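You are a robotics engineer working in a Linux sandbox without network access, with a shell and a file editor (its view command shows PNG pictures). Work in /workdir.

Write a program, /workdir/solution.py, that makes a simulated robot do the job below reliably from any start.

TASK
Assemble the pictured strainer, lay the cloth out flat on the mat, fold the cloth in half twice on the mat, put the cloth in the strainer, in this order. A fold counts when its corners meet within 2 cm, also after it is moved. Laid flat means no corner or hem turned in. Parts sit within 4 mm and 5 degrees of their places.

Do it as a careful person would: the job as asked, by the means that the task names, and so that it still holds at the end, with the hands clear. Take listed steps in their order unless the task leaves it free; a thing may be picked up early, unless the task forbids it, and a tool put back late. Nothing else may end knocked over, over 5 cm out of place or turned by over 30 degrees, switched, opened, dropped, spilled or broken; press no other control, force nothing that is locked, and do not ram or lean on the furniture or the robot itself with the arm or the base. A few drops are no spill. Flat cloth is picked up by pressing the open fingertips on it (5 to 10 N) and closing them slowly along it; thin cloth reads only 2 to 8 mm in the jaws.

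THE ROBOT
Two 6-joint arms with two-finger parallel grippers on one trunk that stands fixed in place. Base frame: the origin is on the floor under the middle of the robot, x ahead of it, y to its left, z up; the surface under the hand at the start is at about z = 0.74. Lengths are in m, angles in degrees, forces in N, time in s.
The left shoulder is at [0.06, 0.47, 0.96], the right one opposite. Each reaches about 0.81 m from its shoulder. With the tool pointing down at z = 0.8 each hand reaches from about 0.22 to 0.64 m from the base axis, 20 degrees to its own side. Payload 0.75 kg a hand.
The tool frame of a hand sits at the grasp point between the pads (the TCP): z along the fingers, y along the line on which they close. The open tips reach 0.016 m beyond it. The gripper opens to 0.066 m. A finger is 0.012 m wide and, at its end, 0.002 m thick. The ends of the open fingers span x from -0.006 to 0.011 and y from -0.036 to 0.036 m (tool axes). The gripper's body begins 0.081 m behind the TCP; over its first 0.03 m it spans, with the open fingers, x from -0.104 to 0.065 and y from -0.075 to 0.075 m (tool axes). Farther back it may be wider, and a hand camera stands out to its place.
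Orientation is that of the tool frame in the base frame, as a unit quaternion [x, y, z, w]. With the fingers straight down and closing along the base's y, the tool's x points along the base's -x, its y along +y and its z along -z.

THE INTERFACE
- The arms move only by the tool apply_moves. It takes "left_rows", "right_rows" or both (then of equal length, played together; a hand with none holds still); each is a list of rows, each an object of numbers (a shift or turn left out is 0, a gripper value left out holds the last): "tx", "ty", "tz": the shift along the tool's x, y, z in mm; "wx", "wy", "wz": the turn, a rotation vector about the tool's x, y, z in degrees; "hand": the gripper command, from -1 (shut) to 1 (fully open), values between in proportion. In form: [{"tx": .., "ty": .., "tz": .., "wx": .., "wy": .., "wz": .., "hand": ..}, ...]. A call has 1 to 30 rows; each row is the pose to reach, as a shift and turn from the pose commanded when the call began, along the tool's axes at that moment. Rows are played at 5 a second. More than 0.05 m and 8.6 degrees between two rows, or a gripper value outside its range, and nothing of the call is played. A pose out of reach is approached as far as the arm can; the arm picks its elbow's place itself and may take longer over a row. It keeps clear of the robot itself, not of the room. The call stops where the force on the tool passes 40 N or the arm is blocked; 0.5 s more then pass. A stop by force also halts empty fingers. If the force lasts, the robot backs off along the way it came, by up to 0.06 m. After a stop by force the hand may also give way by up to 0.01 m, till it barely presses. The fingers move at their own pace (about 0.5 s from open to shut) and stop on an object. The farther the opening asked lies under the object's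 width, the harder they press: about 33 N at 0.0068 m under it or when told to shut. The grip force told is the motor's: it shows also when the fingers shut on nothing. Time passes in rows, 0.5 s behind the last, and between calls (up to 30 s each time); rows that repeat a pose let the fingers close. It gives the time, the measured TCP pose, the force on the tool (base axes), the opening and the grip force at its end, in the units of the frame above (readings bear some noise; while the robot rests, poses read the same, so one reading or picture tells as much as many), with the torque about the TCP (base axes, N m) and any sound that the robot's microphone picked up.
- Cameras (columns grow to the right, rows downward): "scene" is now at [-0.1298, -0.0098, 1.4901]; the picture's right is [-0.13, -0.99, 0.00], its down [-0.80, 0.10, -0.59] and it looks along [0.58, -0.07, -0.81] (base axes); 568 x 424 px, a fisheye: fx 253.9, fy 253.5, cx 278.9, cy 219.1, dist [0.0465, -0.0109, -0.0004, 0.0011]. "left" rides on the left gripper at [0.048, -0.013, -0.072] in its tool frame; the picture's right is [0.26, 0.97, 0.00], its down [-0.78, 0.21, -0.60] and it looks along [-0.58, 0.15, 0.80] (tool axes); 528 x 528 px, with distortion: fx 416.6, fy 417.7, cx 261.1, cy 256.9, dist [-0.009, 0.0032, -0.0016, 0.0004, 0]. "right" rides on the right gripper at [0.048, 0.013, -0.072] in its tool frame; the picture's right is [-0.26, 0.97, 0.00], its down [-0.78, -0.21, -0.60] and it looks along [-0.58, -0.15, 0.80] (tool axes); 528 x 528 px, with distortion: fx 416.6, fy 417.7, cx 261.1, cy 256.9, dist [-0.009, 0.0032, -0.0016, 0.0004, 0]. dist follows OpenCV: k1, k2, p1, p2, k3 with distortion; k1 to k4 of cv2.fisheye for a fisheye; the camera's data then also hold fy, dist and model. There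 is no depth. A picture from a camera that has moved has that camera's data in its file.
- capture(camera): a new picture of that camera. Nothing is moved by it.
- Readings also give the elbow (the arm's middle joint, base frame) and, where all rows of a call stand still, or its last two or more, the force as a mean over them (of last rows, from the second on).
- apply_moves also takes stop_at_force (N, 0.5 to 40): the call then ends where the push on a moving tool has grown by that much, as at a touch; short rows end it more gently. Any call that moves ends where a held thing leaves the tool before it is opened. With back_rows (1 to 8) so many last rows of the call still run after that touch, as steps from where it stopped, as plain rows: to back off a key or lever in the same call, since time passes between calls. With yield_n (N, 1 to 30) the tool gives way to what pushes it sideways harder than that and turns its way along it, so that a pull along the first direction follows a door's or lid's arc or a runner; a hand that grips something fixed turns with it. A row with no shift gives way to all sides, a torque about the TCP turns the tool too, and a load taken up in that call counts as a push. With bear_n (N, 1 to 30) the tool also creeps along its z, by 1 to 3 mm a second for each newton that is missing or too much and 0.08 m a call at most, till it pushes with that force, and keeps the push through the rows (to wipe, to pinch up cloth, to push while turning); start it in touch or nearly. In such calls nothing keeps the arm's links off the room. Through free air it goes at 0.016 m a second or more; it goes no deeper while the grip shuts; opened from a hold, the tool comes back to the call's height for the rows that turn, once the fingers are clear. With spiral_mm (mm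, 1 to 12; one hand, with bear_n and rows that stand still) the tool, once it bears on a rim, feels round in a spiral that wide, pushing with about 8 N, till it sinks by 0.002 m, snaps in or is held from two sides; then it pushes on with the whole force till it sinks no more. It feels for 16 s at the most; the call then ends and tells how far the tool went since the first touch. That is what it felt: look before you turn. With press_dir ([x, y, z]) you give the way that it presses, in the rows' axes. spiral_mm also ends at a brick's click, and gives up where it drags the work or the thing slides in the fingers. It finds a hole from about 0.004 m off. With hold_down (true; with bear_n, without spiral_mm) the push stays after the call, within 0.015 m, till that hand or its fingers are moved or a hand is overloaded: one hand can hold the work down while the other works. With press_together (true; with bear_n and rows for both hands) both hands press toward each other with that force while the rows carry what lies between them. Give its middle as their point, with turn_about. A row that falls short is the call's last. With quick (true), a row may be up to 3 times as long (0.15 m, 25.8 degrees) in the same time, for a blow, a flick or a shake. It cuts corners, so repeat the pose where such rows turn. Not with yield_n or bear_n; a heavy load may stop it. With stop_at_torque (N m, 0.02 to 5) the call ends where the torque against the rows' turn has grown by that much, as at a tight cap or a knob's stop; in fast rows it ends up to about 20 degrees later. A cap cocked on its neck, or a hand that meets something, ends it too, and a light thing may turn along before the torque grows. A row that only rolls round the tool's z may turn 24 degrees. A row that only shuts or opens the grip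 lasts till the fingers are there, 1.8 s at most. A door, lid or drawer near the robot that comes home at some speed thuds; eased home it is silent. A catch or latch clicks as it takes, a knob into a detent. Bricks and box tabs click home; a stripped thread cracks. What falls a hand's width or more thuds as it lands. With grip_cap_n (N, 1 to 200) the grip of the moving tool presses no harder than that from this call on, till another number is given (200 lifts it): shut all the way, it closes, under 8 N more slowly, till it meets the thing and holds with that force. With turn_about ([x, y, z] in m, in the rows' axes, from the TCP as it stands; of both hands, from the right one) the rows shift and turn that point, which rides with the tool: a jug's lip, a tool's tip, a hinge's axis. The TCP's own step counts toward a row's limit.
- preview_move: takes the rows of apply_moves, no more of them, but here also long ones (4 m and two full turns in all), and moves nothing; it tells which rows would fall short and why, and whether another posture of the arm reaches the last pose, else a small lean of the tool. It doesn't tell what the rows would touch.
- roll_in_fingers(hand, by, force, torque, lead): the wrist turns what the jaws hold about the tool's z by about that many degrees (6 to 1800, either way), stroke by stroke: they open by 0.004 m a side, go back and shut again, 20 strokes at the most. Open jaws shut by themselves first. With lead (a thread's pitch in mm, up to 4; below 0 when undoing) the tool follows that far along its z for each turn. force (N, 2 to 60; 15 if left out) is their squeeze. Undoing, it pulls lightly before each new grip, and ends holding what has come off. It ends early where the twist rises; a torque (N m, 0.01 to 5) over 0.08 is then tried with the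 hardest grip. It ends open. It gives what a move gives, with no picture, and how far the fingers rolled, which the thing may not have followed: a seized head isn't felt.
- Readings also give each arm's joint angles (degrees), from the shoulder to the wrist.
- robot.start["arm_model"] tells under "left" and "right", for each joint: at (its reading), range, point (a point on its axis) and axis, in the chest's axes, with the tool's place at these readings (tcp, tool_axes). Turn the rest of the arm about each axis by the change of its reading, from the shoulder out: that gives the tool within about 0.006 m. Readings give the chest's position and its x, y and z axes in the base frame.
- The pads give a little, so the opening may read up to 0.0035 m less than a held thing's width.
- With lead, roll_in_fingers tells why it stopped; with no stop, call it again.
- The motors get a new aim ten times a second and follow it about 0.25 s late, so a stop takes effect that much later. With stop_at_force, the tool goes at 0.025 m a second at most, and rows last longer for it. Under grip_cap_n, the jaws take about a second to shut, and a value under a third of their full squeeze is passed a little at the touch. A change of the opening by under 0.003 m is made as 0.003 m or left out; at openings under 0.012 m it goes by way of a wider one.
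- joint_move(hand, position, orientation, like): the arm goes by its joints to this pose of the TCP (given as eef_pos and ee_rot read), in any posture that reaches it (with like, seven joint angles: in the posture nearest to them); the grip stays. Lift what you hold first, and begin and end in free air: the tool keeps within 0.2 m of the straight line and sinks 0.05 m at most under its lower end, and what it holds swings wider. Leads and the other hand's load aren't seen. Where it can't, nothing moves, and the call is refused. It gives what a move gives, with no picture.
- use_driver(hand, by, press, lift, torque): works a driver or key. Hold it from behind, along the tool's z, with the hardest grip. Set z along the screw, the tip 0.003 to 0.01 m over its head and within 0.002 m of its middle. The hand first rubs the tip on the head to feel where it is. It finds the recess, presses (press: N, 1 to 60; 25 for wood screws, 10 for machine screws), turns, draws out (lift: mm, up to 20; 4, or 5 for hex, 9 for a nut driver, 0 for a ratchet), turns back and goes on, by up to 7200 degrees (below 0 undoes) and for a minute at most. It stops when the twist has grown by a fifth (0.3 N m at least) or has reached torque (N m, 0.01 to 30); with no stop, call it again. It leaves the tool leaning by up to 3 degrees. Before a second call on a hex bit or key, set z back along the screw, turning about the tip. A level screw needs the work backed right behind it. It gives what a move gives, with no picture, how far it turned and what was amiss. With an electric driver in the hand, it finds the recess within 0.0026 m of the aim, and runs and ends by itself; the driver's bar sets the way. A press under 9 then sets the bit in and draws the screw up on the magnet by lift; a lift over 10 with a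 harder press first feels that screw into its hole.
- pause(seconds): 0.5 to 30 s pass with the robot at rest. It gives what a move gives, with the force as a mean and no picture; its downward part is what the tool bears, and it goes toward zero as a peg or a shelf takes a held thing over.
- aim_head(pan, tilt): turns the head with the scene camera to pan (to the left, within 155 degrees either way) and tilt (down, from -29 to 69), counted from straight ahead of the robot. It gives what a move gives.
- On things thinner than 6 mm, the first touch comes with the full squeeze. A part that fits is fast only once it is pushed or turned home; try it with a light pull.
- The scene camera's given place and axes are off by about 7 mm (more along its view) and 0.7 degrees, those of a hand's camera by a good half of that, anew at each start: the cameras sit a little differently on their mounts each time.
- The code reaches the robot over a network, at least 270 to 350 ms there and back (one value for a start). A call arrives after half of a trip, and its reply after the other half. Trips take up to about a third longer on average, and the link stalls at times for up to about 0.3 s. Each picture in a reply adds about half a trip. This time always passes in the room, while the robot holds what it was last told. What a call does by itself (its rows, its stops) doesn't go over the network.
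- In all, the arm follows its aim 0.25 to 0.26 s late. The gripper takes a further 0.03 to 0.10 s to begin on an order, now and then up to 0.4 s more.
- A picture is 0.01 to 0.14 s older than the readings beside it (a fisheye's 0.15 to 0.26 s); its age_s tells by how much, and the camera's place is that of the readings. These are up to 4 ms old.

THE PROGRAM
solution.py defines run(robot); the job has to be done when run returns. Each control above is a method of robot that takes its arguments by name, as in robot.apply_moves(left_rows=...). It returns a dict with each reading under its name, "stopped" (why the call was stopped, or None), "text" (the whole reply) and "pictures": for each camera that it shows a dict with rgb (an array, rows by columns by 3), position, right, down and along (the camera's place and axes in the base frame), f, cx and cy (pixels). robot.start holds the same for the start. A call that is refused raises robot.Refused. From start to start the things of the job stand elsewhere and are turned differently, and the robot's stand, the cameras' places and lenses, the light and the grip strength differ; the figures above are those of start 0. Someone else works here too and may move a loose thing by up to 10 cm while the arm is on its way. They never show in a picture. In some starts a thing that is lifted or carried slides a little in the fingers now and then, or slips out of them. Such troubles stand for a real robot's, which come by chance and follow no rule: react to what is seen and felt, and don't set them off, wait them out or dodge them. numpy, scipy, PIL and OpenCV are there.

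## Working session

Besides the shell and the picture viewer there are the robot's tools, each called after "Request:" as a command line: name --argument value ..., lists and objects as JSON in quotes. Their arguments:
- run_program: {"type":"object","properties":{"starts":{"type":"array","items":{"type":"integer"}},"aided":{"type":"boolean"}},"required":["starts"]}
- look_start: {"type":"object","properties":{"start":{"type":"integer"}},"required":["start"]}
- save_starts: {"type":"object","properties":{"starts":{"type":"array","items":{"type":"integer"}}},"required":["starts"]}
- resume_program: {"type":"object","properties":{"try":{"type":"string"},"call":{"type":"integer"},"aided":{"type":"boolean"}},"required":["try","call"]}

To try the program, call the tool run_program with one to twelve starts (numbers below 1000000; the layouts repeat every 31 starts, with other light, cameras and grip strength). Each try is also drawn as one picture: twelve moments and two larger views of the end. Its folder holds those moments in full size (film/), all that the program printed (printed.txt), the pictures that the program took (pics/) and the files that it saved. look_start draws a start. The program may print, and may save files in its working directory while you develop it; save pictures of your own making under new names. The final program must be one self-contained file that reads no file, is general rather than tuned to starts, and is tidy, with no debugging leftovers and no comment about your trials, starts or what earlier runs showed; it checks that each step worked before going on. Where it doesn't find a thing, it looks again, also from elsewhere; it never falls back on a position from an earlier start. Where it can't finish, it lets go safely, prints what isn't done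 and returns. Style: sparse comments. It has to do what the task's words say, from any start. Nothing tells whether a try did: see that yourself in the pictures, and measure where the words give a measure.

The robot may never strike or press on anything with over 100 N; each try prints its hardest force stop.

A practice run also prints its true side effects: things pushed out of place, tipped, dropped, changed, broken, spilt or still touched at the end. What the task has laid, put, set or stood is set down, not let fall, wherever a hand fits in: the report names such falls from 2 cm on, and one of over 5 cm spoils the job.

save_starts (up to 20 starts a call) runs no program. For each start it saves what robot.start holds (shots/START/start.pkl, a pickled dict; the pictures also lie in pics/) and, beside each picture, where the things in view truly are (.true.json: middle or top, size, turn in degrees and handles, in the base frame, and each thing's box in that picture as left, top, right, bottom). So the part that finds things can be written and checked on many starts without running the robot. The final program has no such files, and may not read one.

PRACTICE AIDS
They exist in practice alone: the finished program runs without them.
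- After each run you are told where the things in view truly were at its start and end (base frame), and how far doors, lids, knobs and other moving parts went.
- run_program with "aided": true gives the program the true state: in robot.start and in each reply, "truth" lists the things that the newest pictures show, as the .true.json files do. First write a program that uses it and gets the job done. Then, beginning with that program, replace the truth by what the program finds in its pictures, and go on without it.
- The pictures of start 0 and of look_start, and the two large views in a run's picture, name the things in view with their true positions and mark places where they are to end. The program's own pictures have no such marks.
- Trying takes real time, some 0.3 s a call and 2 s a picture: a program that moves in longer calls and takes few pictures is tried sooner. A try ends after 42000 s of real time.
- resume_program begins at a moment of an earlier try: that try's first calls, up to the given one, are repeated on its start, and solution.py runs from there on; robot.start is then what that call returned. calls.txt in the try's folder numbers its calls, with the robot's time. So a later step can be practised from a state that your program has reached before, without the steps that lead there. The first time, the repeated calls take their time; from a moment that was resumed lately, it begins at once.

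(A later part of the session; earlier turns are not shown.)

```bash
cd /workdir && cat src/75_spread.py
```

```text
# ---------------------------------------------------------------- laying the cloth flat

AWAY = toward(0)
# Where the fingertips meet, along the hem and inward from a corner, and their opening.
HEM_GRIPS = [(0.014, 0.011, 0.032), (0.014, 0.016, 0.04)]
ONE_LAYER = 0.0033


def corner_pinch(corner, along, grip, straight=False):
    """A pinch across that hem of the corner which runs most nearly along the given way; also the hem's direction."""
    inset, depth, opening = grip
    side = np.sign(np.cross(along, corner.inward)[2]) or 1
    hem = along if straight else spin(-45 * side) @ corner.inward
    inward = spin(90 * side) @ hem
    return Pinch(corner.place + hem * inset + inward * depth, heading(inward), opening, slack=45, creep=0.006), hem


def tip_pinch(corner, top_layer):
    """A pinch across the corner's tip; a narrow one takes only the top layer."""
    depth, opening = (0.02, 0.026) if top_layer else (0.015, 0.042)
    return Pinch(corner.place + corner.inward * depth, heading(corner.inward) + 90, opening, slack=45)


def second_pinches(sight, held, doubled):
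    """Costs and pinches on a corner next to the held one or, unless the cloth lies doubled, on a hem by the farthest."""
    farthest = norm(sight.outline - held).max()
    for corner in sight.corners:
        distance = norm(corner.place - held)
        if doubled:
            if 0.17 < distance < 0.29:
                yield corner.doubt, tip_pinch(corner, True)
        elif distance > max(farthest - 0.015, SIDE):
            for hem in sight.legs(corner):
                length = min(norm(hem - corner.place), 0.11)
                spot = corner.place + unit(hem - corner.place) * max(length - 0.02, 0.02)
                inward = sight.inward(spot, 0.015)
                yield (corner.doubt + abs(corner.angle - 90) / 30 + 3 - 30 * length,
                       Pinch(spot + inward * 0.011, heading(inward), 0.032, slack=30, creep=0.006))
        elif distance > 0.19:
            yield 2 * corner.doubt - 1, corner_pinch(corner, unit(held - corner.place), HEM_GRIPS[0])[0]


def is_square(sight, area, side, stray):
    """Whether the footprint is a square of at least that area and side, from which the outline strays no farther."""
    if sight.area < area:
        return False
    _, sides, strays = sight.rectangle()
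    dbg('square?', sight.area, np.round(sides * 1000), strays)  # DBG
    return sides.min() > side and strays < stray


class Spreading(Handling):
    def __init__(self, rig, mat, sieve):
        super().__init__(rig, mat, sieve)
        # The flat cloth's place: on the mat, and as far as it allows in both arms' reach.
        self.place = self.middle + [-0.012, np.clip(-0.4 * self.middle[1], -0.02, 0.01), 0]
        self.aloft = at([0.45, self.place[1] + 0.015], 1.01)
        # Pinched corners stay curled up. Once the cloth has been turned over, the near ones curl down, as the folds need them.
        self.turnings = 0

    def over_edge(self, end, length, low):
        """A landing that draws the hanging cloth up over the table's near edge, which unrolls its hem."""
        marks = (0.02, length + 0.04), (-0.08, length + 0.025), (-0.08, low), (0.01, low)
        return [at([self.middle[0] - MAT_HALF + x, end[1]], TABLE + z) for x, z in marks] + [end]

    def lay(self, routes, way, style, keep=()):
        """Follow the routes, which go that way and down to the mat, and let go there."""
        if not self.carry(routes, step=0.018, lean=np.cross(-way, UP) * style.lean):
            return False
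        self.release(style, way, keep)
        return True

    def line(self, middle, width):
        return {arm: middle + [0, arm.side * width / 2, 0] for arm in self.rig.arms}

    def through(self, points):
        return self.carry({arm: [p] for arm, p in points.items()})

    def stretch(self, width):
        """Part the hands over the mat till the cloth just holds them back; returns how far apart they are then, or None if it is lost."""
        rig, lags = self.rig, []
        for wanted in np.arange(min(width, 0.39) - 0.012, 0.4, 0.012):
            if not self.through(self.line(self.aloft, wanted)):
                return None
            width = tips(rig.left.tool())[1] - tips(rig.right.tool())[1]
            lags.append(wanted - width)
            if len(lags) > 2 and lags[-1] > min(np.min(lags[1:]), 0.003) + 0.0045:
                break
        dbg('stretched', width, dbg_widths(self)); dbg_cloth('taut', self)  # DBG
        return width - 0.002

    def laying_path(self, width, gathered):
        length = min(SIDE - gathered, SIDE ** 2 / (width + 0.025))
        end = self.place + [length - SIDE / 2, max(0, self.middle[1] - 0.145 + width / 2 - self.place[1]), 0.008]
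        return self.over_edge(end, length, length - 0.035)

    def lay_out(self, width, gathered, style, keep=()):
        """Lay the cloth that hangs between the hands down."""
        if width is None:
            return False
        first, *path = [self.line(p, width) for p in self.laying_path(width, gathered)]
        if not self.through(first):
            return False
        self.rig.rest(0.8)
        dbg_cloth('curtain', self); dbg(dbg_widths(self))  # DBG
        return self.lay({arm: [points[arm] for points in path] for arm in self.rig.arms}, AWAY, style, keep)

    # ------------------------------------------------------------ from a heap

    def take_corner(self, corners, top_layer):
        """Pinch the first corner in reach, with the left hand if it gets there. Returns the arm that holds it."""
        for arm, corner in itertools.product(self.rig.arms, corners):
            pinches = {arm: tip_pinch(corner, top_layer)}
            cost, poses = self.choose(pinches)
            if cost < 8:
                dbg('CORNER', arm.name, corner.place, corner.doubt, 'off', dbg_off(self, corner.place), cost, top_layer)  # DBG
                return arm if self.pinch(pinches, poses, tries=2, most=ONE_LAYER if top_layer else FULL_OPEN) else None
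        raise Failed('no corner of the cloth is in reach')

    def hang(self, arm, point, roll):
        """Lift the held cloth clear of the table and bring it to point, with the wrist at that angle."""
        T = arm.tool(arm.goal)
        here, inward = tips(T), unit(at(point - tips(T), 0))
        swing = arm.bearing(point) + roll - arm.bearing(here) - wrap(heading(-upright(T)[1][:, 0]) - arm.bearing(here))
        self.rig.park(self.rig.other(arm))
        route = [here + inward * 0.03 + UP * 0.11, at(here + inward * 0.11, 1.09), point]
        return self.carry({arm: route}, {arm: np.array([0, 0.6, 1]) * swing})

    def trail(self):
        """The left hand hangs the cloth over the mat and draws it down along it. Returns the sight of it."""
        rig, start = self.rig, np.array([0.42, min(self.middle[1], -0.01), 1.13])
        if self.hang(rig.left, start, -30):
            rig.rest(1)
            if self.carry({rig.left: [start + [0, 0.02, -0.04], at(start + [0, 0.36, 0], MAT_TOP + 0.02)]}, step=0.02):
                return self.look(start + [-0.02, 0.1, 0], 0.17)

    def take_second(self, sight, doubled):
        """The right hand pinches the likeliest of the second pinches that it reaches."""
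        rig = self.rig
        dbg_cloth('kite', self); dbg('area', sight.area)  # DBG
        for cost, pinch in sorted(second_pinches(sight, self.held_at()[rig.left], doubled), key=lambda option: option[0]):
            dbg('tip', cost, pinch.spot[:2], 'off', dbg_off(self, pinch.spot), norm(pinch.spot - self.held_at()[rig.left]))  # DBG
            poses = self.choose({rig.right: pinch})[1]
            if poses:
                return self.pinch({rig.right: pinch}, poses, tries=2 + doubled, most=ONE_LAYER if doubled else FULL_OPEN)
        return False

    def take_up(self):
        """Lift the cloth with both hands and stretch it in front of the robot; returns how far apart they are, or None."""
        points = self.held_at()
        apart = points[self.rig.left] - points[self.rig.right]
        width = min(norm(apart) - 0.01, 0.39)
        routes = {arm: [points[arm] + UP * 0.05, p] for arm, p in self.line(self.aloft, width - 0.012).items()}
        return self.stretch(width) if self.carry(routes, dict.fromkeys(routes, [0, wrap(90 - heading(apart))])) else None

    def open_out(self, corners, top_layer):
        """Hang the cloth from a corner, take it with the other hand as well, and lay it out.

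        While it comes down doubled, the left hand holds on and the right one changes to a corner next to the held one.
        """
        rig, arm = self.rig, self.take_corner(corners, top_layer)
        if arm is rig.right:
            return (self.hang(arm, np.array([0.36, self.middle[1] - 0.06, 1.1]), 0)
                    and self.carry({arm: [at([0.34, 0.13], MAT_TOP + 0.02)]}, step=0.02))
        sight = arm and self.trail()
        for doubled in (False, True, True):
            if not (sight and sight.found and self.take_second(sight, doubled) and self.lay_out(self.take_up(), 0.02, LOW, [rig.left])):
                return False
            sight = self.look(self.place - AWAY * 0.02, 0.17)
            if sight.area > 0.7:
                break
        self.release(LOW)
        return True

    # ------------------------------------------------------------ by two corners

    def pair_job(self, sight, a, b, grip):
        """The cost of lifting the cloth by the corners a (left hand) and b and laying it on the mat, and a function that does so."""
        rig, along, straight = self.rig, unit(b.place - a.place), sight.off_hem(a, b) < 0.04
        (left, left_hem), (right, right_hem) = corner_pinch(a, along, grip, straight), corner_pinch(b, -along, grip, straight)
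        pinches, middle, apart = {rig.left: left, rig.right: right}, (left.spot + right.spot) / 2, left.spot - right.spot
        swing, gathered = wrap(90 - heading(apart)), grip[1] + grip[2] / 2
        width = np.clip(norm(b.place - a.place), 0.262, 0.272) - 2 * grip[0] + 0.003
        inward = unit(sight.points.mean(0) - middle)
        near = (spin(swing) @ inward)[0] > 0
        path = self.laying_path(width, gathered)
        lifts = [middle + inward * 0.01 + UP * 0.04, at(middle + inward * 0.04, 0.87), at(middle * 0.6 + path[0] * 0.4, 0.96),
                 at(middle * 0.3 + path[0] * 0.7, 1.02)]
        shares = np.array([0, 0, 0.5] + [1] * (len(path) + 1))
        slack = max(min(norm(apart), width) - 0.017, 0.15)
        widths = [norm(apart) - 0.004] + [slack] * 3 + [width] * len(path)
        routes = {arm: [p + spin(swing * s) @ unit(apart) * arm.side * w / 2 for p, s, w in zip(lifts + path, shares, widths)] for arm in rig.arms}
        turns = {arm: (swing + wrap(heading(-apart) - heading(hem))) * shares for arm, hem in zip(rig.arms, (left_hem, -right_hem))}
        cost, poses = self.choose(pinches, routes, turns)

        def job():
            self.turnings = self.turnings + 1 if near and sight.area > 0.6 else 0
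            return (self.pinch(pinches, poses) and self.carry(part(routes, 0, 1)) and self.carry(part(routes, 1, 4), part(turns, 1, 4))
                    and self.lay_out(width if straight else self.stretch(slack + 0.01), gathered, PLAIN if near else LOW))

        dbg('hem', cost, [dbg_off(self, c.place) for c in (a, b)], [dbg_ids(self, c.place)[0] for c in (a, b)], straight, 'near' if near else 'far')  # DBG
        return cost + abs(swing) / 60 + 3 * (not near), job

    def lay_by_corners(self, sight, pairs, grip):
        best = np.inf, None
        for doubt, a, b in pairs:
            for left, right in ((a, b), (b, a)):
                if doubt + 1 < best[0] and left.place[1] > right.place[1] - 0.08:
                    cost, job = self.pair_job(sight, left, right, grip)
                    best = min(best, (doubt + cost / 3, job), key=lambda option: option[0])
        if best[1] is None:
            raise Failed('no two corners of the cloth are in reach')
        return best[1]()

    # ------------------------------------------------------------ truing

    def square_up(self, sight, diagonal):
        """Press the corners of a diagonal down, and stretch it if it is the shorter one."""
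        quad = sight.quad()
        lengths = norm(quad[:2] - quad[2:])
        near, far = sight.rectangle()[0][[diagonal, diagonal + 2]]
        short = (lengths[1 - diagonal] - lengths[diagonal]) / 2
        pull, outward = short + 0.007 if short > 0.003 else 0, unit(near - far)
        dbg('diagonal', diagonal, short, pull)  # DBG
        strokes = [Pinch(near + outward * (pull - 0.016), heading(outward), 0, pull, slack=90, press=4),
                   Pinch(far + outward * 0.016, heading(-outward), 0, slack=90, press=5)]
        return self.smooth(dict(zip(self.rig.arms, strokes[::-1] if diagonal else strokes)), 0.008)

    def draw_on_mat(self, sight):
        """Draw the flat cloth to its place by the two corners that lead."""
        quad = sight.quad()
        middle = quad.mean(0)
        leading = sorted(sorted(quad, key=lambda p: (middle - p) @ (self.place - middle))[:2], key=lambda p: -p[1])
        spots = {arm: p + unit(middle - p) * 0.05 for arm, p in zip(self.rig.arms, leading)}
        swing = -wrap(heading(quad[3] + quad[2] - quad[1] - quad[0]), 90)
        return self.draw(spots, np.linspace(middle, self.place, 4), np.linspace(0, swing, 4))

    def on_mat(self, sight):
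        dbg('on mat', square_distance(self.mat, sight.quad()).max() - MAT_HALF)  # DBG
        return square_distance(self.mat, sight.quad()).max() < MAT_HALF + 0.006

    def true_up(self, sight):
        """Bring a cloth that lies nearly flat onto the mat, press its corners down and make it square. Returns the new sight."""
        pressed = False
        for _ in range(5):
            quad = sight.quad()
            lengths = norm(quad[:2] - quad[2:])
            if not self.on_mat(sight) and self.attempt(self.draw_on_mat, sight):
                pass
            elif pressed and np.ptp(lengths) < 0.006:
                break
            else:
                for diagonal in np.argsort(-lengths)[int(pressed):]:
                    self.attempt(self.square_up, sight, diagonal)
                pressed = True
            sight = self.find(sight.middle)
            dbg_cloth('SQUARED', self)  # DBG
            if not is_square(sight, 0.97, 0.245, 0.022):
                break
        return sight

    def spread(self, sight, loose=None):
        """Lay the cloth flat on the mat, and return the sight of it. A folded cloth is first taken by the corner nearest to loose."""
        pair_tries = fruitless = truings = 0
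        self.turnings = 0
        for rounds in range(24):
            dbg_cloth('STATE', self); dbg('area', sight.area)  # DBG
            if (self.turnings or rounds > 15) and is_square(sight, 0.99, 0.25, 0.019):
                sight, ease, truings = self.true_up(sight), min(truings, 3) / 3, truings + 1
                if is_square(sight, 1.02 - 0.025 * ease, 0.262 - 0.006 * ease, 0.012 + 0.002 * ease) and self.on_mat(sight):
                    return sight
            pairs = [pair for pair in sight.pairs() if pair[0] < (9 if sight.area > 0.7 else 7)][:3]
            if loose is None and pairs and sight.area > 0.33 and abs(sight.middle[1]) < 0.25 and pair_tries < np.interp(sight.area, [0.69, 0.7, 0.95, 1], [2, 8, 8, 16]):
                done = self.attempt(self.lay_by_corners, sight, pairs, HEM_GRIPS[pair_tries // 2 % 2])
                pair_tries += 1 if done else 2
            else:
                skip = fruitless % max(1, min(3, len(sight.corners)))
                corners = sight.corners[skip:] + sight.corners[:skip] if loose is None else sorted(sight.corners, key=lambda c: norm(c.place - loose))
                done = self.attempt(self.open_out, corners, loose is not None)
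                pair_tries, fruitless, loose, self.turnings = 0, fruitless + 1, None, 0
            sight = self.find(self.place if done else sight.middle)
            fruitless *= sight.area < 0.62
        raise Failed('the cloth could not be laid flat')
```

```bash
cd /workdir && cat src/20_arm.py
```

```text
# ---------------------------------------------------------------- arms

JOINTS = [0, 1, 3, 4, 5, 6]
FULL_OPEN = 0.066
TIP = 0.016
# The soft joints: spring rates, sag per N m of gravity torque and half the friction band.
STIFFNESS = np.array([43.0, 265.0, 227.0, 10.4, 37.0, 10.4])
SAG = np.radians([0.0, 0.19, 0.22, 1.6, 0.6, 0.0])
BAND = np.radians([0.22, 0.58, 0.35, 0.08, 0.05, 0.2])
# Spread of the unknown errors: the arm's base pose, the joints' zeros and the camera's mount.
ERROR_SPREAD = np.r_[[0.005] * 3, [0.01] * 3, [0.015] * 3, [0.05] * 3, [0.003] * 3, [0.005] * 3]
SAFE_HEIGHT = 0.87
TRUNK = [(0.171, 0.6, 0.85), (0.15, 0.19, 0.97)]
FOREARM_RADIUS = 0.03
HAND = Shape([[(-8, -22, -30), (8, 22, 0)], [(-18, -46, -81), (18, 46, -30)], [(-35, -76, -102), (35, 76, -76)],
              [(-122, -25, -150), (0, 25, -100)], [(30, -27, -100), (65, 27, -66)], [(-35, -35, -230), (35, 35, -100)]],
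             None, spacing=15)
HAND_CORNERS = np.array([corner for box in HAND.boxes for corner in itertools.product(*box.T)])


def tips(T):
    return apply(T, [0, 0, TIP])


def hand_gap(A, B):
    return min(HAND.distance(A, apply(B, HAND.points)), HAND.distance(B, apply(A, HAND.points)))


def arm_gap(joints):
    """The least distance between the two arms' hands and forearms at these joint angles."""
    hands = [arm.tool(q) for arm, q in joints.items()]
    forearms = [np.linspace(*arm.chain(q)[1][[2, 4]], 20) for arm, q in joints.items()]
    return min(hand_gap(*hands), *(HAND.distance(T, line) - FOREARM_RADIUS for T, line in zip(hands, forearms[::-1])))


class Arm:
    """Kinematics, calibration and command state of one arm. Joint angles are as the motors read them."""

    def __init__(self, name, start):
        model = start['arm_model'][name]
        chest = np.array(start['chest position'])
        self.name = name
        self.side = 1 if name == 'left' else -1
        self.home = np.radians(model['at'])[JOINTS]
        self.limits = np.radians(model['range'])[JOINTS]
        self.points = np.array(model['point'])[JOINTS] + chest
        self.axes = unit(np.array(model['axis'])[JOINTS])
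        self.tcp = pose(np.array(model['tcp']) + chest, orthonormal(np.array(model['tool_axes']).T))
        self.shoulder = self.points[1]
        camera = View(start['pictures'][name], 1)
        self.given_mount, self.lens = inverse(self.tcp) @ camera.given, (camera.f, camera.c)
        self.set_errors(np.zeros(18))
        self.q = self.goal = self.aim = self.home.copy()
        self.lost = True
        self.way = np.zeros(6)
        self.bias = np.zeros(6)
        self.width = start[name + '_width']
        self.balance = np.ones(3)
        self.fingers = None

    def set_errors(self, errors):
        self.base = nudged(pose(self.shoulder), errors[:6]) @ pose(-self.shoulder)
        self.zeros = errors[6:12]
        self.mount = nudged(self.given_mount, errors[12:])

    def chain(self, q):
        R, t = np.eye(3), np.zeros(3)
        points, axes = np.empty((6, 3)), np.empty((6, 3))
        for i in range(6):
            points[i], axes[i] = R @ self.points[i] + t, R @ self.axes[i]
            Q = turn(axes[i] * (q[i] - self.home[i]))
            R, t = Q @ R, Q @ (t - points[i]) + points[i]
        return pose(t, R) @ self.tcp, points, axes

    def jacobian(self, q):
        T, points, axes = self.chain(q)
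        return T, np.r_[np.cross(axes, T[:3, 3] - points).T, axes.T]

    def solve(self, target, q):
        """Joint angles that put the nominal chain at the target, or None."""
        for _ in range(30):
            T, J = self.jacobian(q)
            error = difference(target, T)
            if np.abs(error).max() < 2e-5:
                return q
            step = np.linalg.solve(J.T @ J + 1e-6 * np.eye(6), J.T @ error)
            q = q + step * min(1, 0.6 / np.abs(step).max())
        return None

    def tool(self, q=None):
        """Where the tool truly is."""
        return self.base @ self.chain((self.q if q is None else q) + self.zeros)[0]

    def reach(self, T, near=None, margin=3.0):
        """Joint angles for a true tool pose, elbow up and clear of the trunk, limits and singularities, or None."""
        target = inverse(self.base) @ T
        wrist = apply(target, [0, 0, -norm(self.points[4] - self.tcp[:3, 3])])
        if (np.abs(wrist) < [0.18, 0.25, 1.09]).all():
            return None
        wrist = wrist - self.shoulder
        if norm(wrist) > norm(self.points[2] - self.shoulder) + norm(self.points[4] - self.points[2]):
            return None
        if near is None:
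            q = np.radians([heading(wrist) * self.axes[0, 2], 20, 95, 0, 50, 0])
            seed, _, axes = self.chain(q)
            q[5] = difference(target, seed)[3:] @ axes[5]
        else:
            q = near + self.zeros
        q = self.solve(target, q)
        if q is None:
            return None
        q = wrap(q, 2 * np.pi) - self.zeros
        low = np.maximum(self.limits[:, 0], np.radians([-180, -180, 22, -130, 8, -180]))
        high = np.minimum(self.limits[:, 1], np.radians([180, 180, 165, 130, 180, 180]))
        if not np.all((q > low + np.radians(margin)) & (q < high - np.radians(margin))):
            return None
        hand = np.abs(apply(self.chain(q)[0], HAND_CORNERS))
        return None if any((hand < np.add(box, 0.001 * margin)).all(1).any() for box in TRUNK) else q

    def command(self, q, force):
        """The joint command that brings the arm to q against gravity and friction, and pushes with force."""
        T, points, axes = self.chain(q)
        masses = [((points[1] + points[2]) / 2, 0.8, 1), ((points[2] + points[4]) / 2, 0.7, 2),
                  (points[4] + 0.09 * T[:3, 2], 0.6, 5)]
        gravity = sum((np.cross(p - points, -9.8 * m * UP) * axes).sum(1) * (np.arange(6) <= last)
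                      for p, m, last in masses)
        torque = np.cross(axes, T[:3, 3] - points) @ force
        return q - SAG * gravity + BAND * self.way + self.bias + torque / STIFFNESS

    def read(self, reply):
        q = np.radians(reply[self.name + '_joint angles'])[JOINTS]
        T, J = self.jacobian(q)
        error = np.array(reply[self.name + '_eef_pos']) - T[:3, 3]
        self.q = q + J[:3].T @ np.linalg.solve(J[:3] @ J[:3].T + 0.01 * np.eye(3), error)
        self.width = reply[self.name + '_width']

    def bearing(self, p):
        return heading(np.asarray(p)[:2] - self.shoulder[:2])

    def drawn_in(self, T, distance):
        return shifted(T, -toward(self.bearing(T[:3, 3])) * distance)

    def leaned_out(self, R, p, degrees):
        return turn(np.cross(toward(self.bearing(p)), UP) * np.radians(degrees)) @ R

    def viewpoint(self, target, R, distance, pixel_row=-0.2):
        """The tool pose from which the hand camera sees the target, a little off the fingers' side of the picture."""
        ray = R @ self.mount[:3, :3] @ unit([0, pixel_row, 1])
        return pose(target - ray * distance - R @ self.mount[:3, 3], R)


class Rig:
    """The robot: both arms, in true poses, and the cameras."""

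    def __init__(self, robot):
        self.robot = robot
        self.left, self.right = self.arms = Arm('left', robot.start), Arm('right', robot.start)
        self.scene_error = np.zeros(6)
        self.scene_balance = np.ones(3)
        self.stopped = None
        self.holding = []

    def other(self, arm):
        return self.right if arm is self.left else self.left

    def take(self, reply):
        for arm in self.arms:
            arm.read(reply)
        self.stopped = reply['stopped'] or next((line for line in reply['text'].splitlines() if 'out of reach' in line), None)

    def look(self, arm=None):
        """A picture of the arm's hand camera, or of the scene camera."""
        name = arm.name if arm else 'scene'
        picture = self.robot.capture(camera=name)['pictures'][name]
        if arm is None:
            view = View(picture, self.scene_balance)
            view.T = nudged(view.given, self.scene_error)
        else:
            view = View(picture, arm.balance, arm.fingers)
            q = arm.solve(view.given @ inverse(arm.given_mount), arm.q)
            view.q = arm.q = arm.q if q is None else q
            view.T = arm.tool() @ arm.mount
        view.arm = arm
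        dbg_view(view)  # DBG
        return view

    def rise(self, arm, height, width=None):
        """Straight up, drawing in toward the shoulder if the arm would not reach."""
        T = arm.tool(arm.goal)
        for inward in np.arange(0, 0.2, 0.01):
            goal = arm.drawn_in(shifted(T, UP * height), inward)
            if arm.reach(goal, arm.goal) is not None:
                return self.move(arm, goal, step=0.025, width=width)

    def vantage(self, arm, target, yaw, lean, distance, pixel_row):
        """The reachable pose nearest to the wanted one from which the hand camera sees the target, or None."""
        for extra in (0, 4, 8, 12, 16, 20, 24, 28, 32, 36, 40, 45, 50, -8, -16, -24):
            R = arm.leaned_out(tool_down(yaw, lean), target, extra)
            T = arm.viewpoint(target, R, distance + 0.002 * max(extra, 0), pixel_row)
            if T[2, 3] > SAFE_HEIGHT and arm.reach(T, margin=4) is not None and self.way({arm: T}):
                return T

    def look_at(self, arm, target, yaw, lean, distance, pixel_row=-0.1):
        """A list with the picture from that vantage, if there is one."""
        T = self.vantage(arm, target, yaw, lean, distance, pixel_row)
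        if T is None:
            return []
        self.go({arm: T})
        return [self.look(arm)]

    def rest(self, seconds):
        self.take(self.robot.pause(seconds=seconds))

    def sync(self, arm, q):
        """Go to q by a joint move, after which the commanded pose is known."""
        arm.way, arm.bias = np.sign(q - arm.q), np.zeros(6)
        aim = arm.command(q, np.zeros(3))
        T = arm.chain(aim)[0]
        with contextlib.suppress(self.robot.Refused):
            self.take(self.robot.joint_move(hand=arm.name, position=T[:3, 3].tolist(),
                                            orientation=Rotation.from_matrix(T[:3, :3]).as_quat().tolist(),
                                            like=np.insert(np.degrees(aim), 2, 0.0).tolist()))
            arm.goal, arm.aim, arm.lost = q, aim, False

    def play(self, paths, widths=None, forces=None, **options):
        """Follow joint paths of equal length. Widths and forces may be given per arm, as one value or one per row."""
        count = len(next(iter(paths.values())))
        aims, grips = {}, {}
        for arm, path in paths.items():
            push = np.broadcast_to((forces or {}).get(arm, np.zeros(3)), (count, 3))
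            aims[arm] = [arm.aim]
            for before, q, force in zip([arm.goal] + list(path), path, push):
                arm.way = np.where(np.abs(q - before) > np.radians(0.03), np.sign(q - before), arm.way)
                aims[arm].append(arm.command(q, force))
            if (widths or {}).get(arm) is not None:
                grips[arm] = np.broadcast_to(widths[arm], count)
            arm.goal = path[-1]
        rows = []
        for i in range(count):
            steps = [difference(arm.chain(a[i + 1])[0], arm.chain(a[i])[0]) for arm, a in aims.items()]
            parts = int(max(max(norm(s[:3]) / 0.048, np.degrees(norm(s[3:])) / 8.3) for s in steps)) + 1
            rows += [(i, {arm: a[i] + (a[i + 1] - a[i]) * k / parts for arm, a in aims.items()})
                     for k in range(1, parts + 1)]
        for first in range(0, len(rows), 30):
            batch = rows[first:first + 30]
            call = {arm.name + '_rows': [self.row(arm, row[arm], grips[arm][i] if arm in grips else None)
                                         for i, row in batch] for arm in paths}
            self.take(self.robot.apply_moves(**call, **options))
            for arm in paths:
                arm.aim = batch[-1][1][arm]
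            dbg_play(self, paths, forces, first + 30 >= len(rows))  # DBG
            if self.stopped:
                for arm in paths:
                    arm.goal, arm.lost, arm.bias = arm.q, True, np.zeros(6)
                    arm.aim = arm.command(arm.q, np.zeros(3))
                return False
        return True

    @staticmethod
    def row(arm, aim, width):
        step = inverse(arm.chain(arm.aim)[0]) @ arm.chain(aim)[0]
        values = np.r_[step[:3, 3] * 1000, np.degrees(rotvec(step[:3, :3]))]
        row = dict(zip(('tx', 'ty', 'tz', 'wx', 'wy', 'wz'), values.tolist()))
        if width is not None:
            row['hand'] = float(np.clip(2 * width / FULL_OPEN - 1, -1, 1))
        return row

    @staticmethod
    def lines(routes, step, begin=None):
        """Joint paths along straight lines through each arm's poses, all arms passing them together."""
        paths = {arm: [begin[arm] if begin else arm.goal] for arm in routes}
        for leg in zip(*routes.values()):
            starts = [arm.tool(paths[arm][-1]) for arm in routes]
            moves = [difference(T, S) for T, S in zip(leg, starts)]
            count = int(max(max(norm(m[:3]) / step, np.degrees(norm(m[3:])) / 7) for m in moves)) + 1
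            for arm, S, m in zip(routes, starts, moves):
                for k in range(1, count + 1):
                    T = nudged(S, m * k / count)
                    detours = (D for d in np.arange(0, 0.08, 0.003) for D in (arm.drawn_in(T, d), shifted(T, [d / 2, 0, 0])))
                    q = next((q for q in (arm.reach(D, paths[arm][-1], margin=0) for D in detours) if q is not None), None)
                    if q is None or np.abs(q - paths[arm][-1]).max() > 1:
                        raise Failed(f'the {arm.name} arm does not reach its way')
                    paths[arm].append(q)
        return {arm: path[1:] for arm, path in paths.items()}

    def follow(self, routes, step=0.035, **options):
        for arm, route in routes.items():
            arm.bias = arm.bias * np.exp(-norm(route[-1][:3, 3] - arm.tool(arm.goal)[:3, 3]) / 0.1)
        return self.play(self.lines(routes, step), **options)

    def move(self, arm, *poses, step=0.035, width=None, force=np.zeros(3), **options):
        return self.follow({arm: poses}, step, widths={arm: width}, forces={arm: force}, **options)

    def travel(self, goals, widths=None):
        """Free moves by the joints, for hands that are above the things on the table."""
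        paths = {}
        for arm, T in goals.items():
            q = arm.reach(T, margin=0)
            if q is None:
                raise Failed(f'the {arm.name} arm does not reach its goal')
            if arm.lost:
                self.sync(arm, arm.q)
            paths[arm], arm.bias = q, np.zeros(6)
        count = 1
        for arm, q in paths.items():
            marks = [arm.tool(arm.goal + (q - arm.goal) * t) for t in np.linspace(0, 1, 9)]
            moves = np.array([difference(b, a) for a, b in zip(marks, marks[1:])])
            count = max(count, int(8 * max(norm(moves[:, :3]).max() / 0.044, np.degrees(norm(moves[:, 3:]).max()) / 7.8)) + 1)
        return self.play({arm: np.linspace(arm.goal, q, count + 1)[1:] for arm, q in paths.items()},
                         widths if isinstance(widths, dict) else dict.fromkeys(paths, widths))

    def way(self, goals):
        """Stages of free moves to the goals in which the arms keep apart, or None."""
        def apart(stages):
            joints = [{arm: arm.goal for arm in self.arms}]
            for stage in stages:
                joints.append(joints[-1] | {arm: arm.reach(T, margin=0) for arm, T in stage.items()})
            return all(q is not None for qs in joints for q in qs.values()) and all(
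                arm_gap({arm: a[arm] + (b[arm] - a[arm]) * t for arm in a}) > least
                for a, b in zip(joints, joints[1:]) for t in np.linspace(0.1, 1, 12))

        least = min(0.008, arm_gap({arm: arm.goal for arm in self.arms}))
        free = [arm for arm in self.arms if arm not in self.holding]
        back = {arm: shifted(arm.tool(arm.goal), [0, 0.09 * arm.side, 0.01]) for arm in free}
        short = {arm: shifted(T, [0, 0.09 * arm.side, 0.01]) for arm, T in goals.items()}
        parked = {arm: self.parked(arm) for arm in free}
        ways = [[goals], [short, goals], [back, goals], [back, short, goals], [parked, goals], [back, parked, goals],
                [parked, short, goals]]
        return next(filter(apart, ways), None)

    def go(self, goals, widths=FULL_OPEN):
        """Free moves at a safe height; a free arm makes room."""
        for _ in range(3):
            for arm in self.arms:
                if arm not in self.holding and tips(arm.tool())[2] < SAFE_HEIGHT - 0.025:
                    self.rise(arm, SAFE_HEIGHT - tips(arm.tool(arm.goal))[2])
            way = self.way(goals)
            dbg('NO WAY') if not way else None  # DBG
            if way and all(self.travel(stage, widths) for stage in way):
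                return
            for arm in set(self.arms) - set(self.holding):
                with contextlib.suppress(Failed):
                    self.move(arm, shifted(arm.tool(arm.goal), [0, 0.05 * arm.side, 0]))
        raise Failed('the hands are in each other\'s way')

    def settle(self, arms, tolerance=0.001, turn_tolerance=0.5, tries=4):
        """Correct what sag and friction have left between the arms and their goals."""
        for _ in range(tries):
            off = [arm for arm in arms if not self.arrived(arm, tolerance, turn_tolerance)]
            if not off:
                return True
            for arm in off:
                error = arm.goal - arm.q
                error[np.abs(error) < np.radians([0.05, 0.05, 0.05, 0.12, 0.08, 0.25])] = 0
                arm.way = np.where(error * arm.way > 0, arm.way, np.where(error == 0, arm.way, np.sign(error) * 0.9))
                arm.bias = arm.bias + 0.7 * np.clip(error, -0.04, 0.04)
            self.play({arm: [arm.goal] for arm in off})
        return all(self.arrived(arm, tolerance, turn_tolerance) for arm in arms)

    @staticmethod
    def arrived(arm, tolerance, turn_tolerance):
        error = difference(arm.tool(arm.goal), arm.tool())
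        return norm(error[:3]) < tolerance and np.degrees(norm(error[3:])) < turn_tolerance

    def grip(self, arms, width, force=np.zeros(3), **options):
        return self.play({arm: [arm.goal] for arm in arms}, {arm: width for arm in arms},
                         {arm: force for arm in arms}, **options)

    @staticmethod
    def parked(arm):
        return pose([0.34, 0.56 * arm.side, 0.98], tool_down(0))

    def park(self, *arms):
        away = [arm for arm in arms or self.arms if norm(difference(arm.tool(), self.parked(arm))) > 0.05 or arm.width < 0.06]
        if away:
            self.go({arm: self.parked(arm) for arm in away})
```

```bash
cd /workdir && diff src_v059/78_fold.py src/78_fold.py | cut -c1-220; ls runs | tail -25 | tr '\n' ' '; cat an66.py; free -m
```

```text
21,22c21,22
< def landing(end, way, length, drag):
<     """A way for the fingertips that lays hanging cloth down so that it trails behind them."""
---
> def landing(end, way, length, drag, bow=0):
>     """A way for the fingertips that lays hanging cloth down so that it trails behind them; late on it bows out to the right."""
24a25
>     path += np.cross(way, UP) * bow * np.sin(np.pi * s ** 2)
48a50,56
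> def hem_distance(view, point, along):
>     """How far before the point on the mat the cloth begins."""
>     distances = np.arange(0.036, 0.0175, -0.0005)
>     pale = view.sample(paleness(view), view.project(at(point, MAT_TOP + 0.003) - np.outer(distances, along)))
>     return distances[pale > 0.5].max(initial=distances[-1])
> 
> 
128c136
<                 length = gap + P.get('push', 0.013)
---
>                 length = gap + 0.013
144c152,155
<         """The right hand slides the cloth off the mat's edge onto the left one's lower finger. That hand shuts, and keeps what reads as all layers."""
---
>         """The right hand slides the cloth off the mat's edge onto the left one's lower finger. That hand shuts, and keeps what reads as all layers.
> 
>         Returns its picture from before it shut, or None.
>         """
153c164,165
<         dbg_layers('pushed', self); DBG['pics_on'] and rig.look(left)  # DBG
---
>         dbg_layers('pushed', self)  # DBG
>         view = rig.look(left)
155,158c167,168
<         dbg_layers('clamped', self); dbg_bite(self, left); DBG['pics_on'] and rig.look(left)  # DBG
<         if not done:
<             self.back_out(route)
<         return done
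---
>         dbg_layers('clamped', self); dbg_bite(self, left)  # DBG
>         return view if done else self.back_out(route)
180c190
<         dbg_layers('laid', self); DBG['pics_on'] and rig.look(arm)  # DBG
---
>         dbg_layers('laid', self)  # DBG
243c253
<     def pinch_fold(self, expected, skew):
---
>     def pinch_fold(self, view, expected, skew):
250c260,262
<         out, travel = spin(90) @ along, along * P.get('travel', 0.21)
---
>         out = spin(90) @ along
>         travel = along * (0.2745 - 2 * hem_distance(view, tips(held) - out * 0.005, along))
>         dbg('travel', norm(travel))  # DBG
254c266
<         route = self.turnover(held, skew, tips(held) + travel - out * 0.005, along)
---
>         route = self.turnover(held, skew, tips(held) + travel - out * 0.002, along)
256c268
<         points = {right: arc(pinches[right].spot + UP * 0.012, at(pinches[right].spot + travel - out * 0.002, MAT_TOP + 0.014))}
---
>         points = {right: arc(pinches[right].spot + UP * 0.012, at(pinches[right].spot + travel + out * 0.008, MAT_TOP + 0.014))}
266c278,279
<         if not self.scoop(clamp, push, least):
---
>         view = self.scoop(clamp, push, least)
>         if not view:
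269c282
<             routes = self.pinch_fold(push.origin + push.shift + (quad - push.origin) @ spin(push.swing).T, skew)
---
>             routes = self.pinch_fold(view, push.origin + push.shift + (quad - push.origin) @ spin(push.swing).T, skew)
275c288
<         dbg_layers('over', self); DBG['pics_on'] and rig.look(rig.right)  # DBG
---
>         dbg_layers('over', self)  # DBG
280,281c293,294
<     def pat(self, sight):
<         """Press the stack of free corners down."""
---
>     def pat(self, sight, arm, corner, slide=0):
>         """Press the stack of free corners down, and slide it inward, which unrolls the lowest."""
283,284c296,297
<         outward = unit(quad[3] - quad.mean(0))
<         return self.smooth({self.rig.left: Pinch(quad[3] - outward * 0.02, heading(outward), 0, slack=90, press=5)}, 0.013)
---
>         outward = unit(quad[corner] - quad.mean(0))
>         return self.smooth({arm: Pinch(quad[corner] - outward * (0.02 + slide), heading(outward), 0, -slide, slack=90, press=5)}, 0.013)
306c319
<         self.attempt(self.pat, sight)
---
>         self.attempt(self.pat, sight, self.rig.left, 3)
320c333
<         path = landing(self.sieve[:3, 3] + held + UP * (MESH_HEIGHT + 0.018), unit(held), 0.157, 0.015)
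---
>         path = landing(self.sieve[:3, 3] + held * 1.05 + UP * (MESH_HEIGHT + 0.018), unit(held), 0.157, 0.02, 0.03)
334c347
<         dbg_layers('offered', self); dbg_bite(self, left); DBG['pics_on'] and rig.look(right)  # DBG
---
>         dbg_layers('offered', self); dbg_bite(self, left)  # DBG
362c375
<         dbg_layers('hung', self); DBG['pics_on'] and rig.look()  # DBG
---
>         dbg_layers('hung', self)  # DBG
388a402,406
>         is_folded(sight, 2, 0)  # DBG
>         if square_distance(self.sieve, sight.outline).max() < 0.108:
>             self.attempt(self.pat, sight, self.rig.right, 1, 0.012)
>             sight = self.see(self.sieve[:3, 3], 0.12)
>             [self.rig.look_at(self.rig.right, sight.quad()[1] + [0.015, 0.015, 0.004], yaw, 0, 0.16, -0.2) for yaw in (15, 70)]  # DBG
058_start67 058_start69 058_start71 058_start73 058_start75 059_start100 059_start101 059_start103 059_start105 059_start107 059_start108 059_start93 059_start94 059_start95 059_start99 060_start124 060_start125 060_start126 060_start127 060_start128 060_start129 060_start130 060_start132 060_start133 060_start136 """near hem as the left camera sees it, against the truth and the fold's result"""
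from sv import *
import glob,re
np.set_printoptions(suppress=True,precision=0,linewidth=220)
num=lambda s:[float(x) for x in re.findall(r'-?\d+\.?\d*',s)]
m.dbg=lambda *a:None
rows=[]
for d in [d for r in sys.argv[1:] for d in sorted(glob.glob(f'runs/{r}_start*'))]:
    L=open(d+'/dbg.txt').read().split('\n')
    idx=[i for i,l in enumerate(L) if '] turnover' in l]
    if not idx or not any('Z over' in l for l in L[idx[-1]:]): continue
    i=idx[-1]
    pl=[l for l in L[:i] if '] pulled [' in l][-1]; v=num(pl.split('pulled')[1]); H=v[-1]; R=m.spin(-H); quad=np.array(v[:8]).reshape(4,2)
    st,calls,notes=pickle.load(open(d+'/log.pkl','rb'))
    mat,get,out=load(d[5:]); mid=mat[:2,3]*1000
    k=max(k for k in range(i) if 'Z clamped' in L[k]); p=int(re.search(r' p(\d+)\]',L[k])[1])
    res={}
    for l in L[k:]:
        mm=re.search(r'\[(\d+) .*Z (\w+) held (.*) free (.*) h-f (.*) h (.*) z (.*) most (\d+) (.*)',l)
        if not mm or mm[2] in res: continue
        T={kk['arm']:kk for t,c,kk in notes if t=='play' and c<=int(mm[1])}
        if not res: O=m.tips(T['left']['G']).copy(); O[2]=m.MAT_TOP
        g=lambda p:(R@(np.r_[p,0]-O*1000))[:2]
        h=np.array(num(mm[6]))+[mid[0]-175,mid[1]]
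        res[mm[2]]=g(h),g(h-np.array(num(mm[5]))[:2]),g(m.tips(T['left']['G'])[:2]*1000)
    hems=[]
    for view in (get(p),get(p+1)):
        a=np.arange(-0.05,0.0,0.0005)
        for o in (-0.005,-0.02,-0.04):
            pts=O+np.c_[a,np.full(len(a),o),np.full(len(a),0.003)]@R
            c=view.sample(m.paleness(view),view.project(pts))
            hems.append(a[np.argmax(c>0.5)]*1000)
    r=res['released']; need=r[2][0]*0+res['over'][2][0]-(r[0]-r[1])[0]
    rows.append([need,res['both'][0][0],res['both'][1][0],*hems,g(quad[0]+[0,mid[1]])[0],g(quad[1]+[0,mid[1]])[0]])
    print(d[5:],np.array(rows[-1]))
rows=np.array(rows); print(np.corrcoef(rows.T)[:2]*100, rows.mean(0), rows.std(0)*10)
               total        used        free      shared  buff/cache   available
Mem:            3984         362        3522          13         329        3622
Swap:              0           0           0
```

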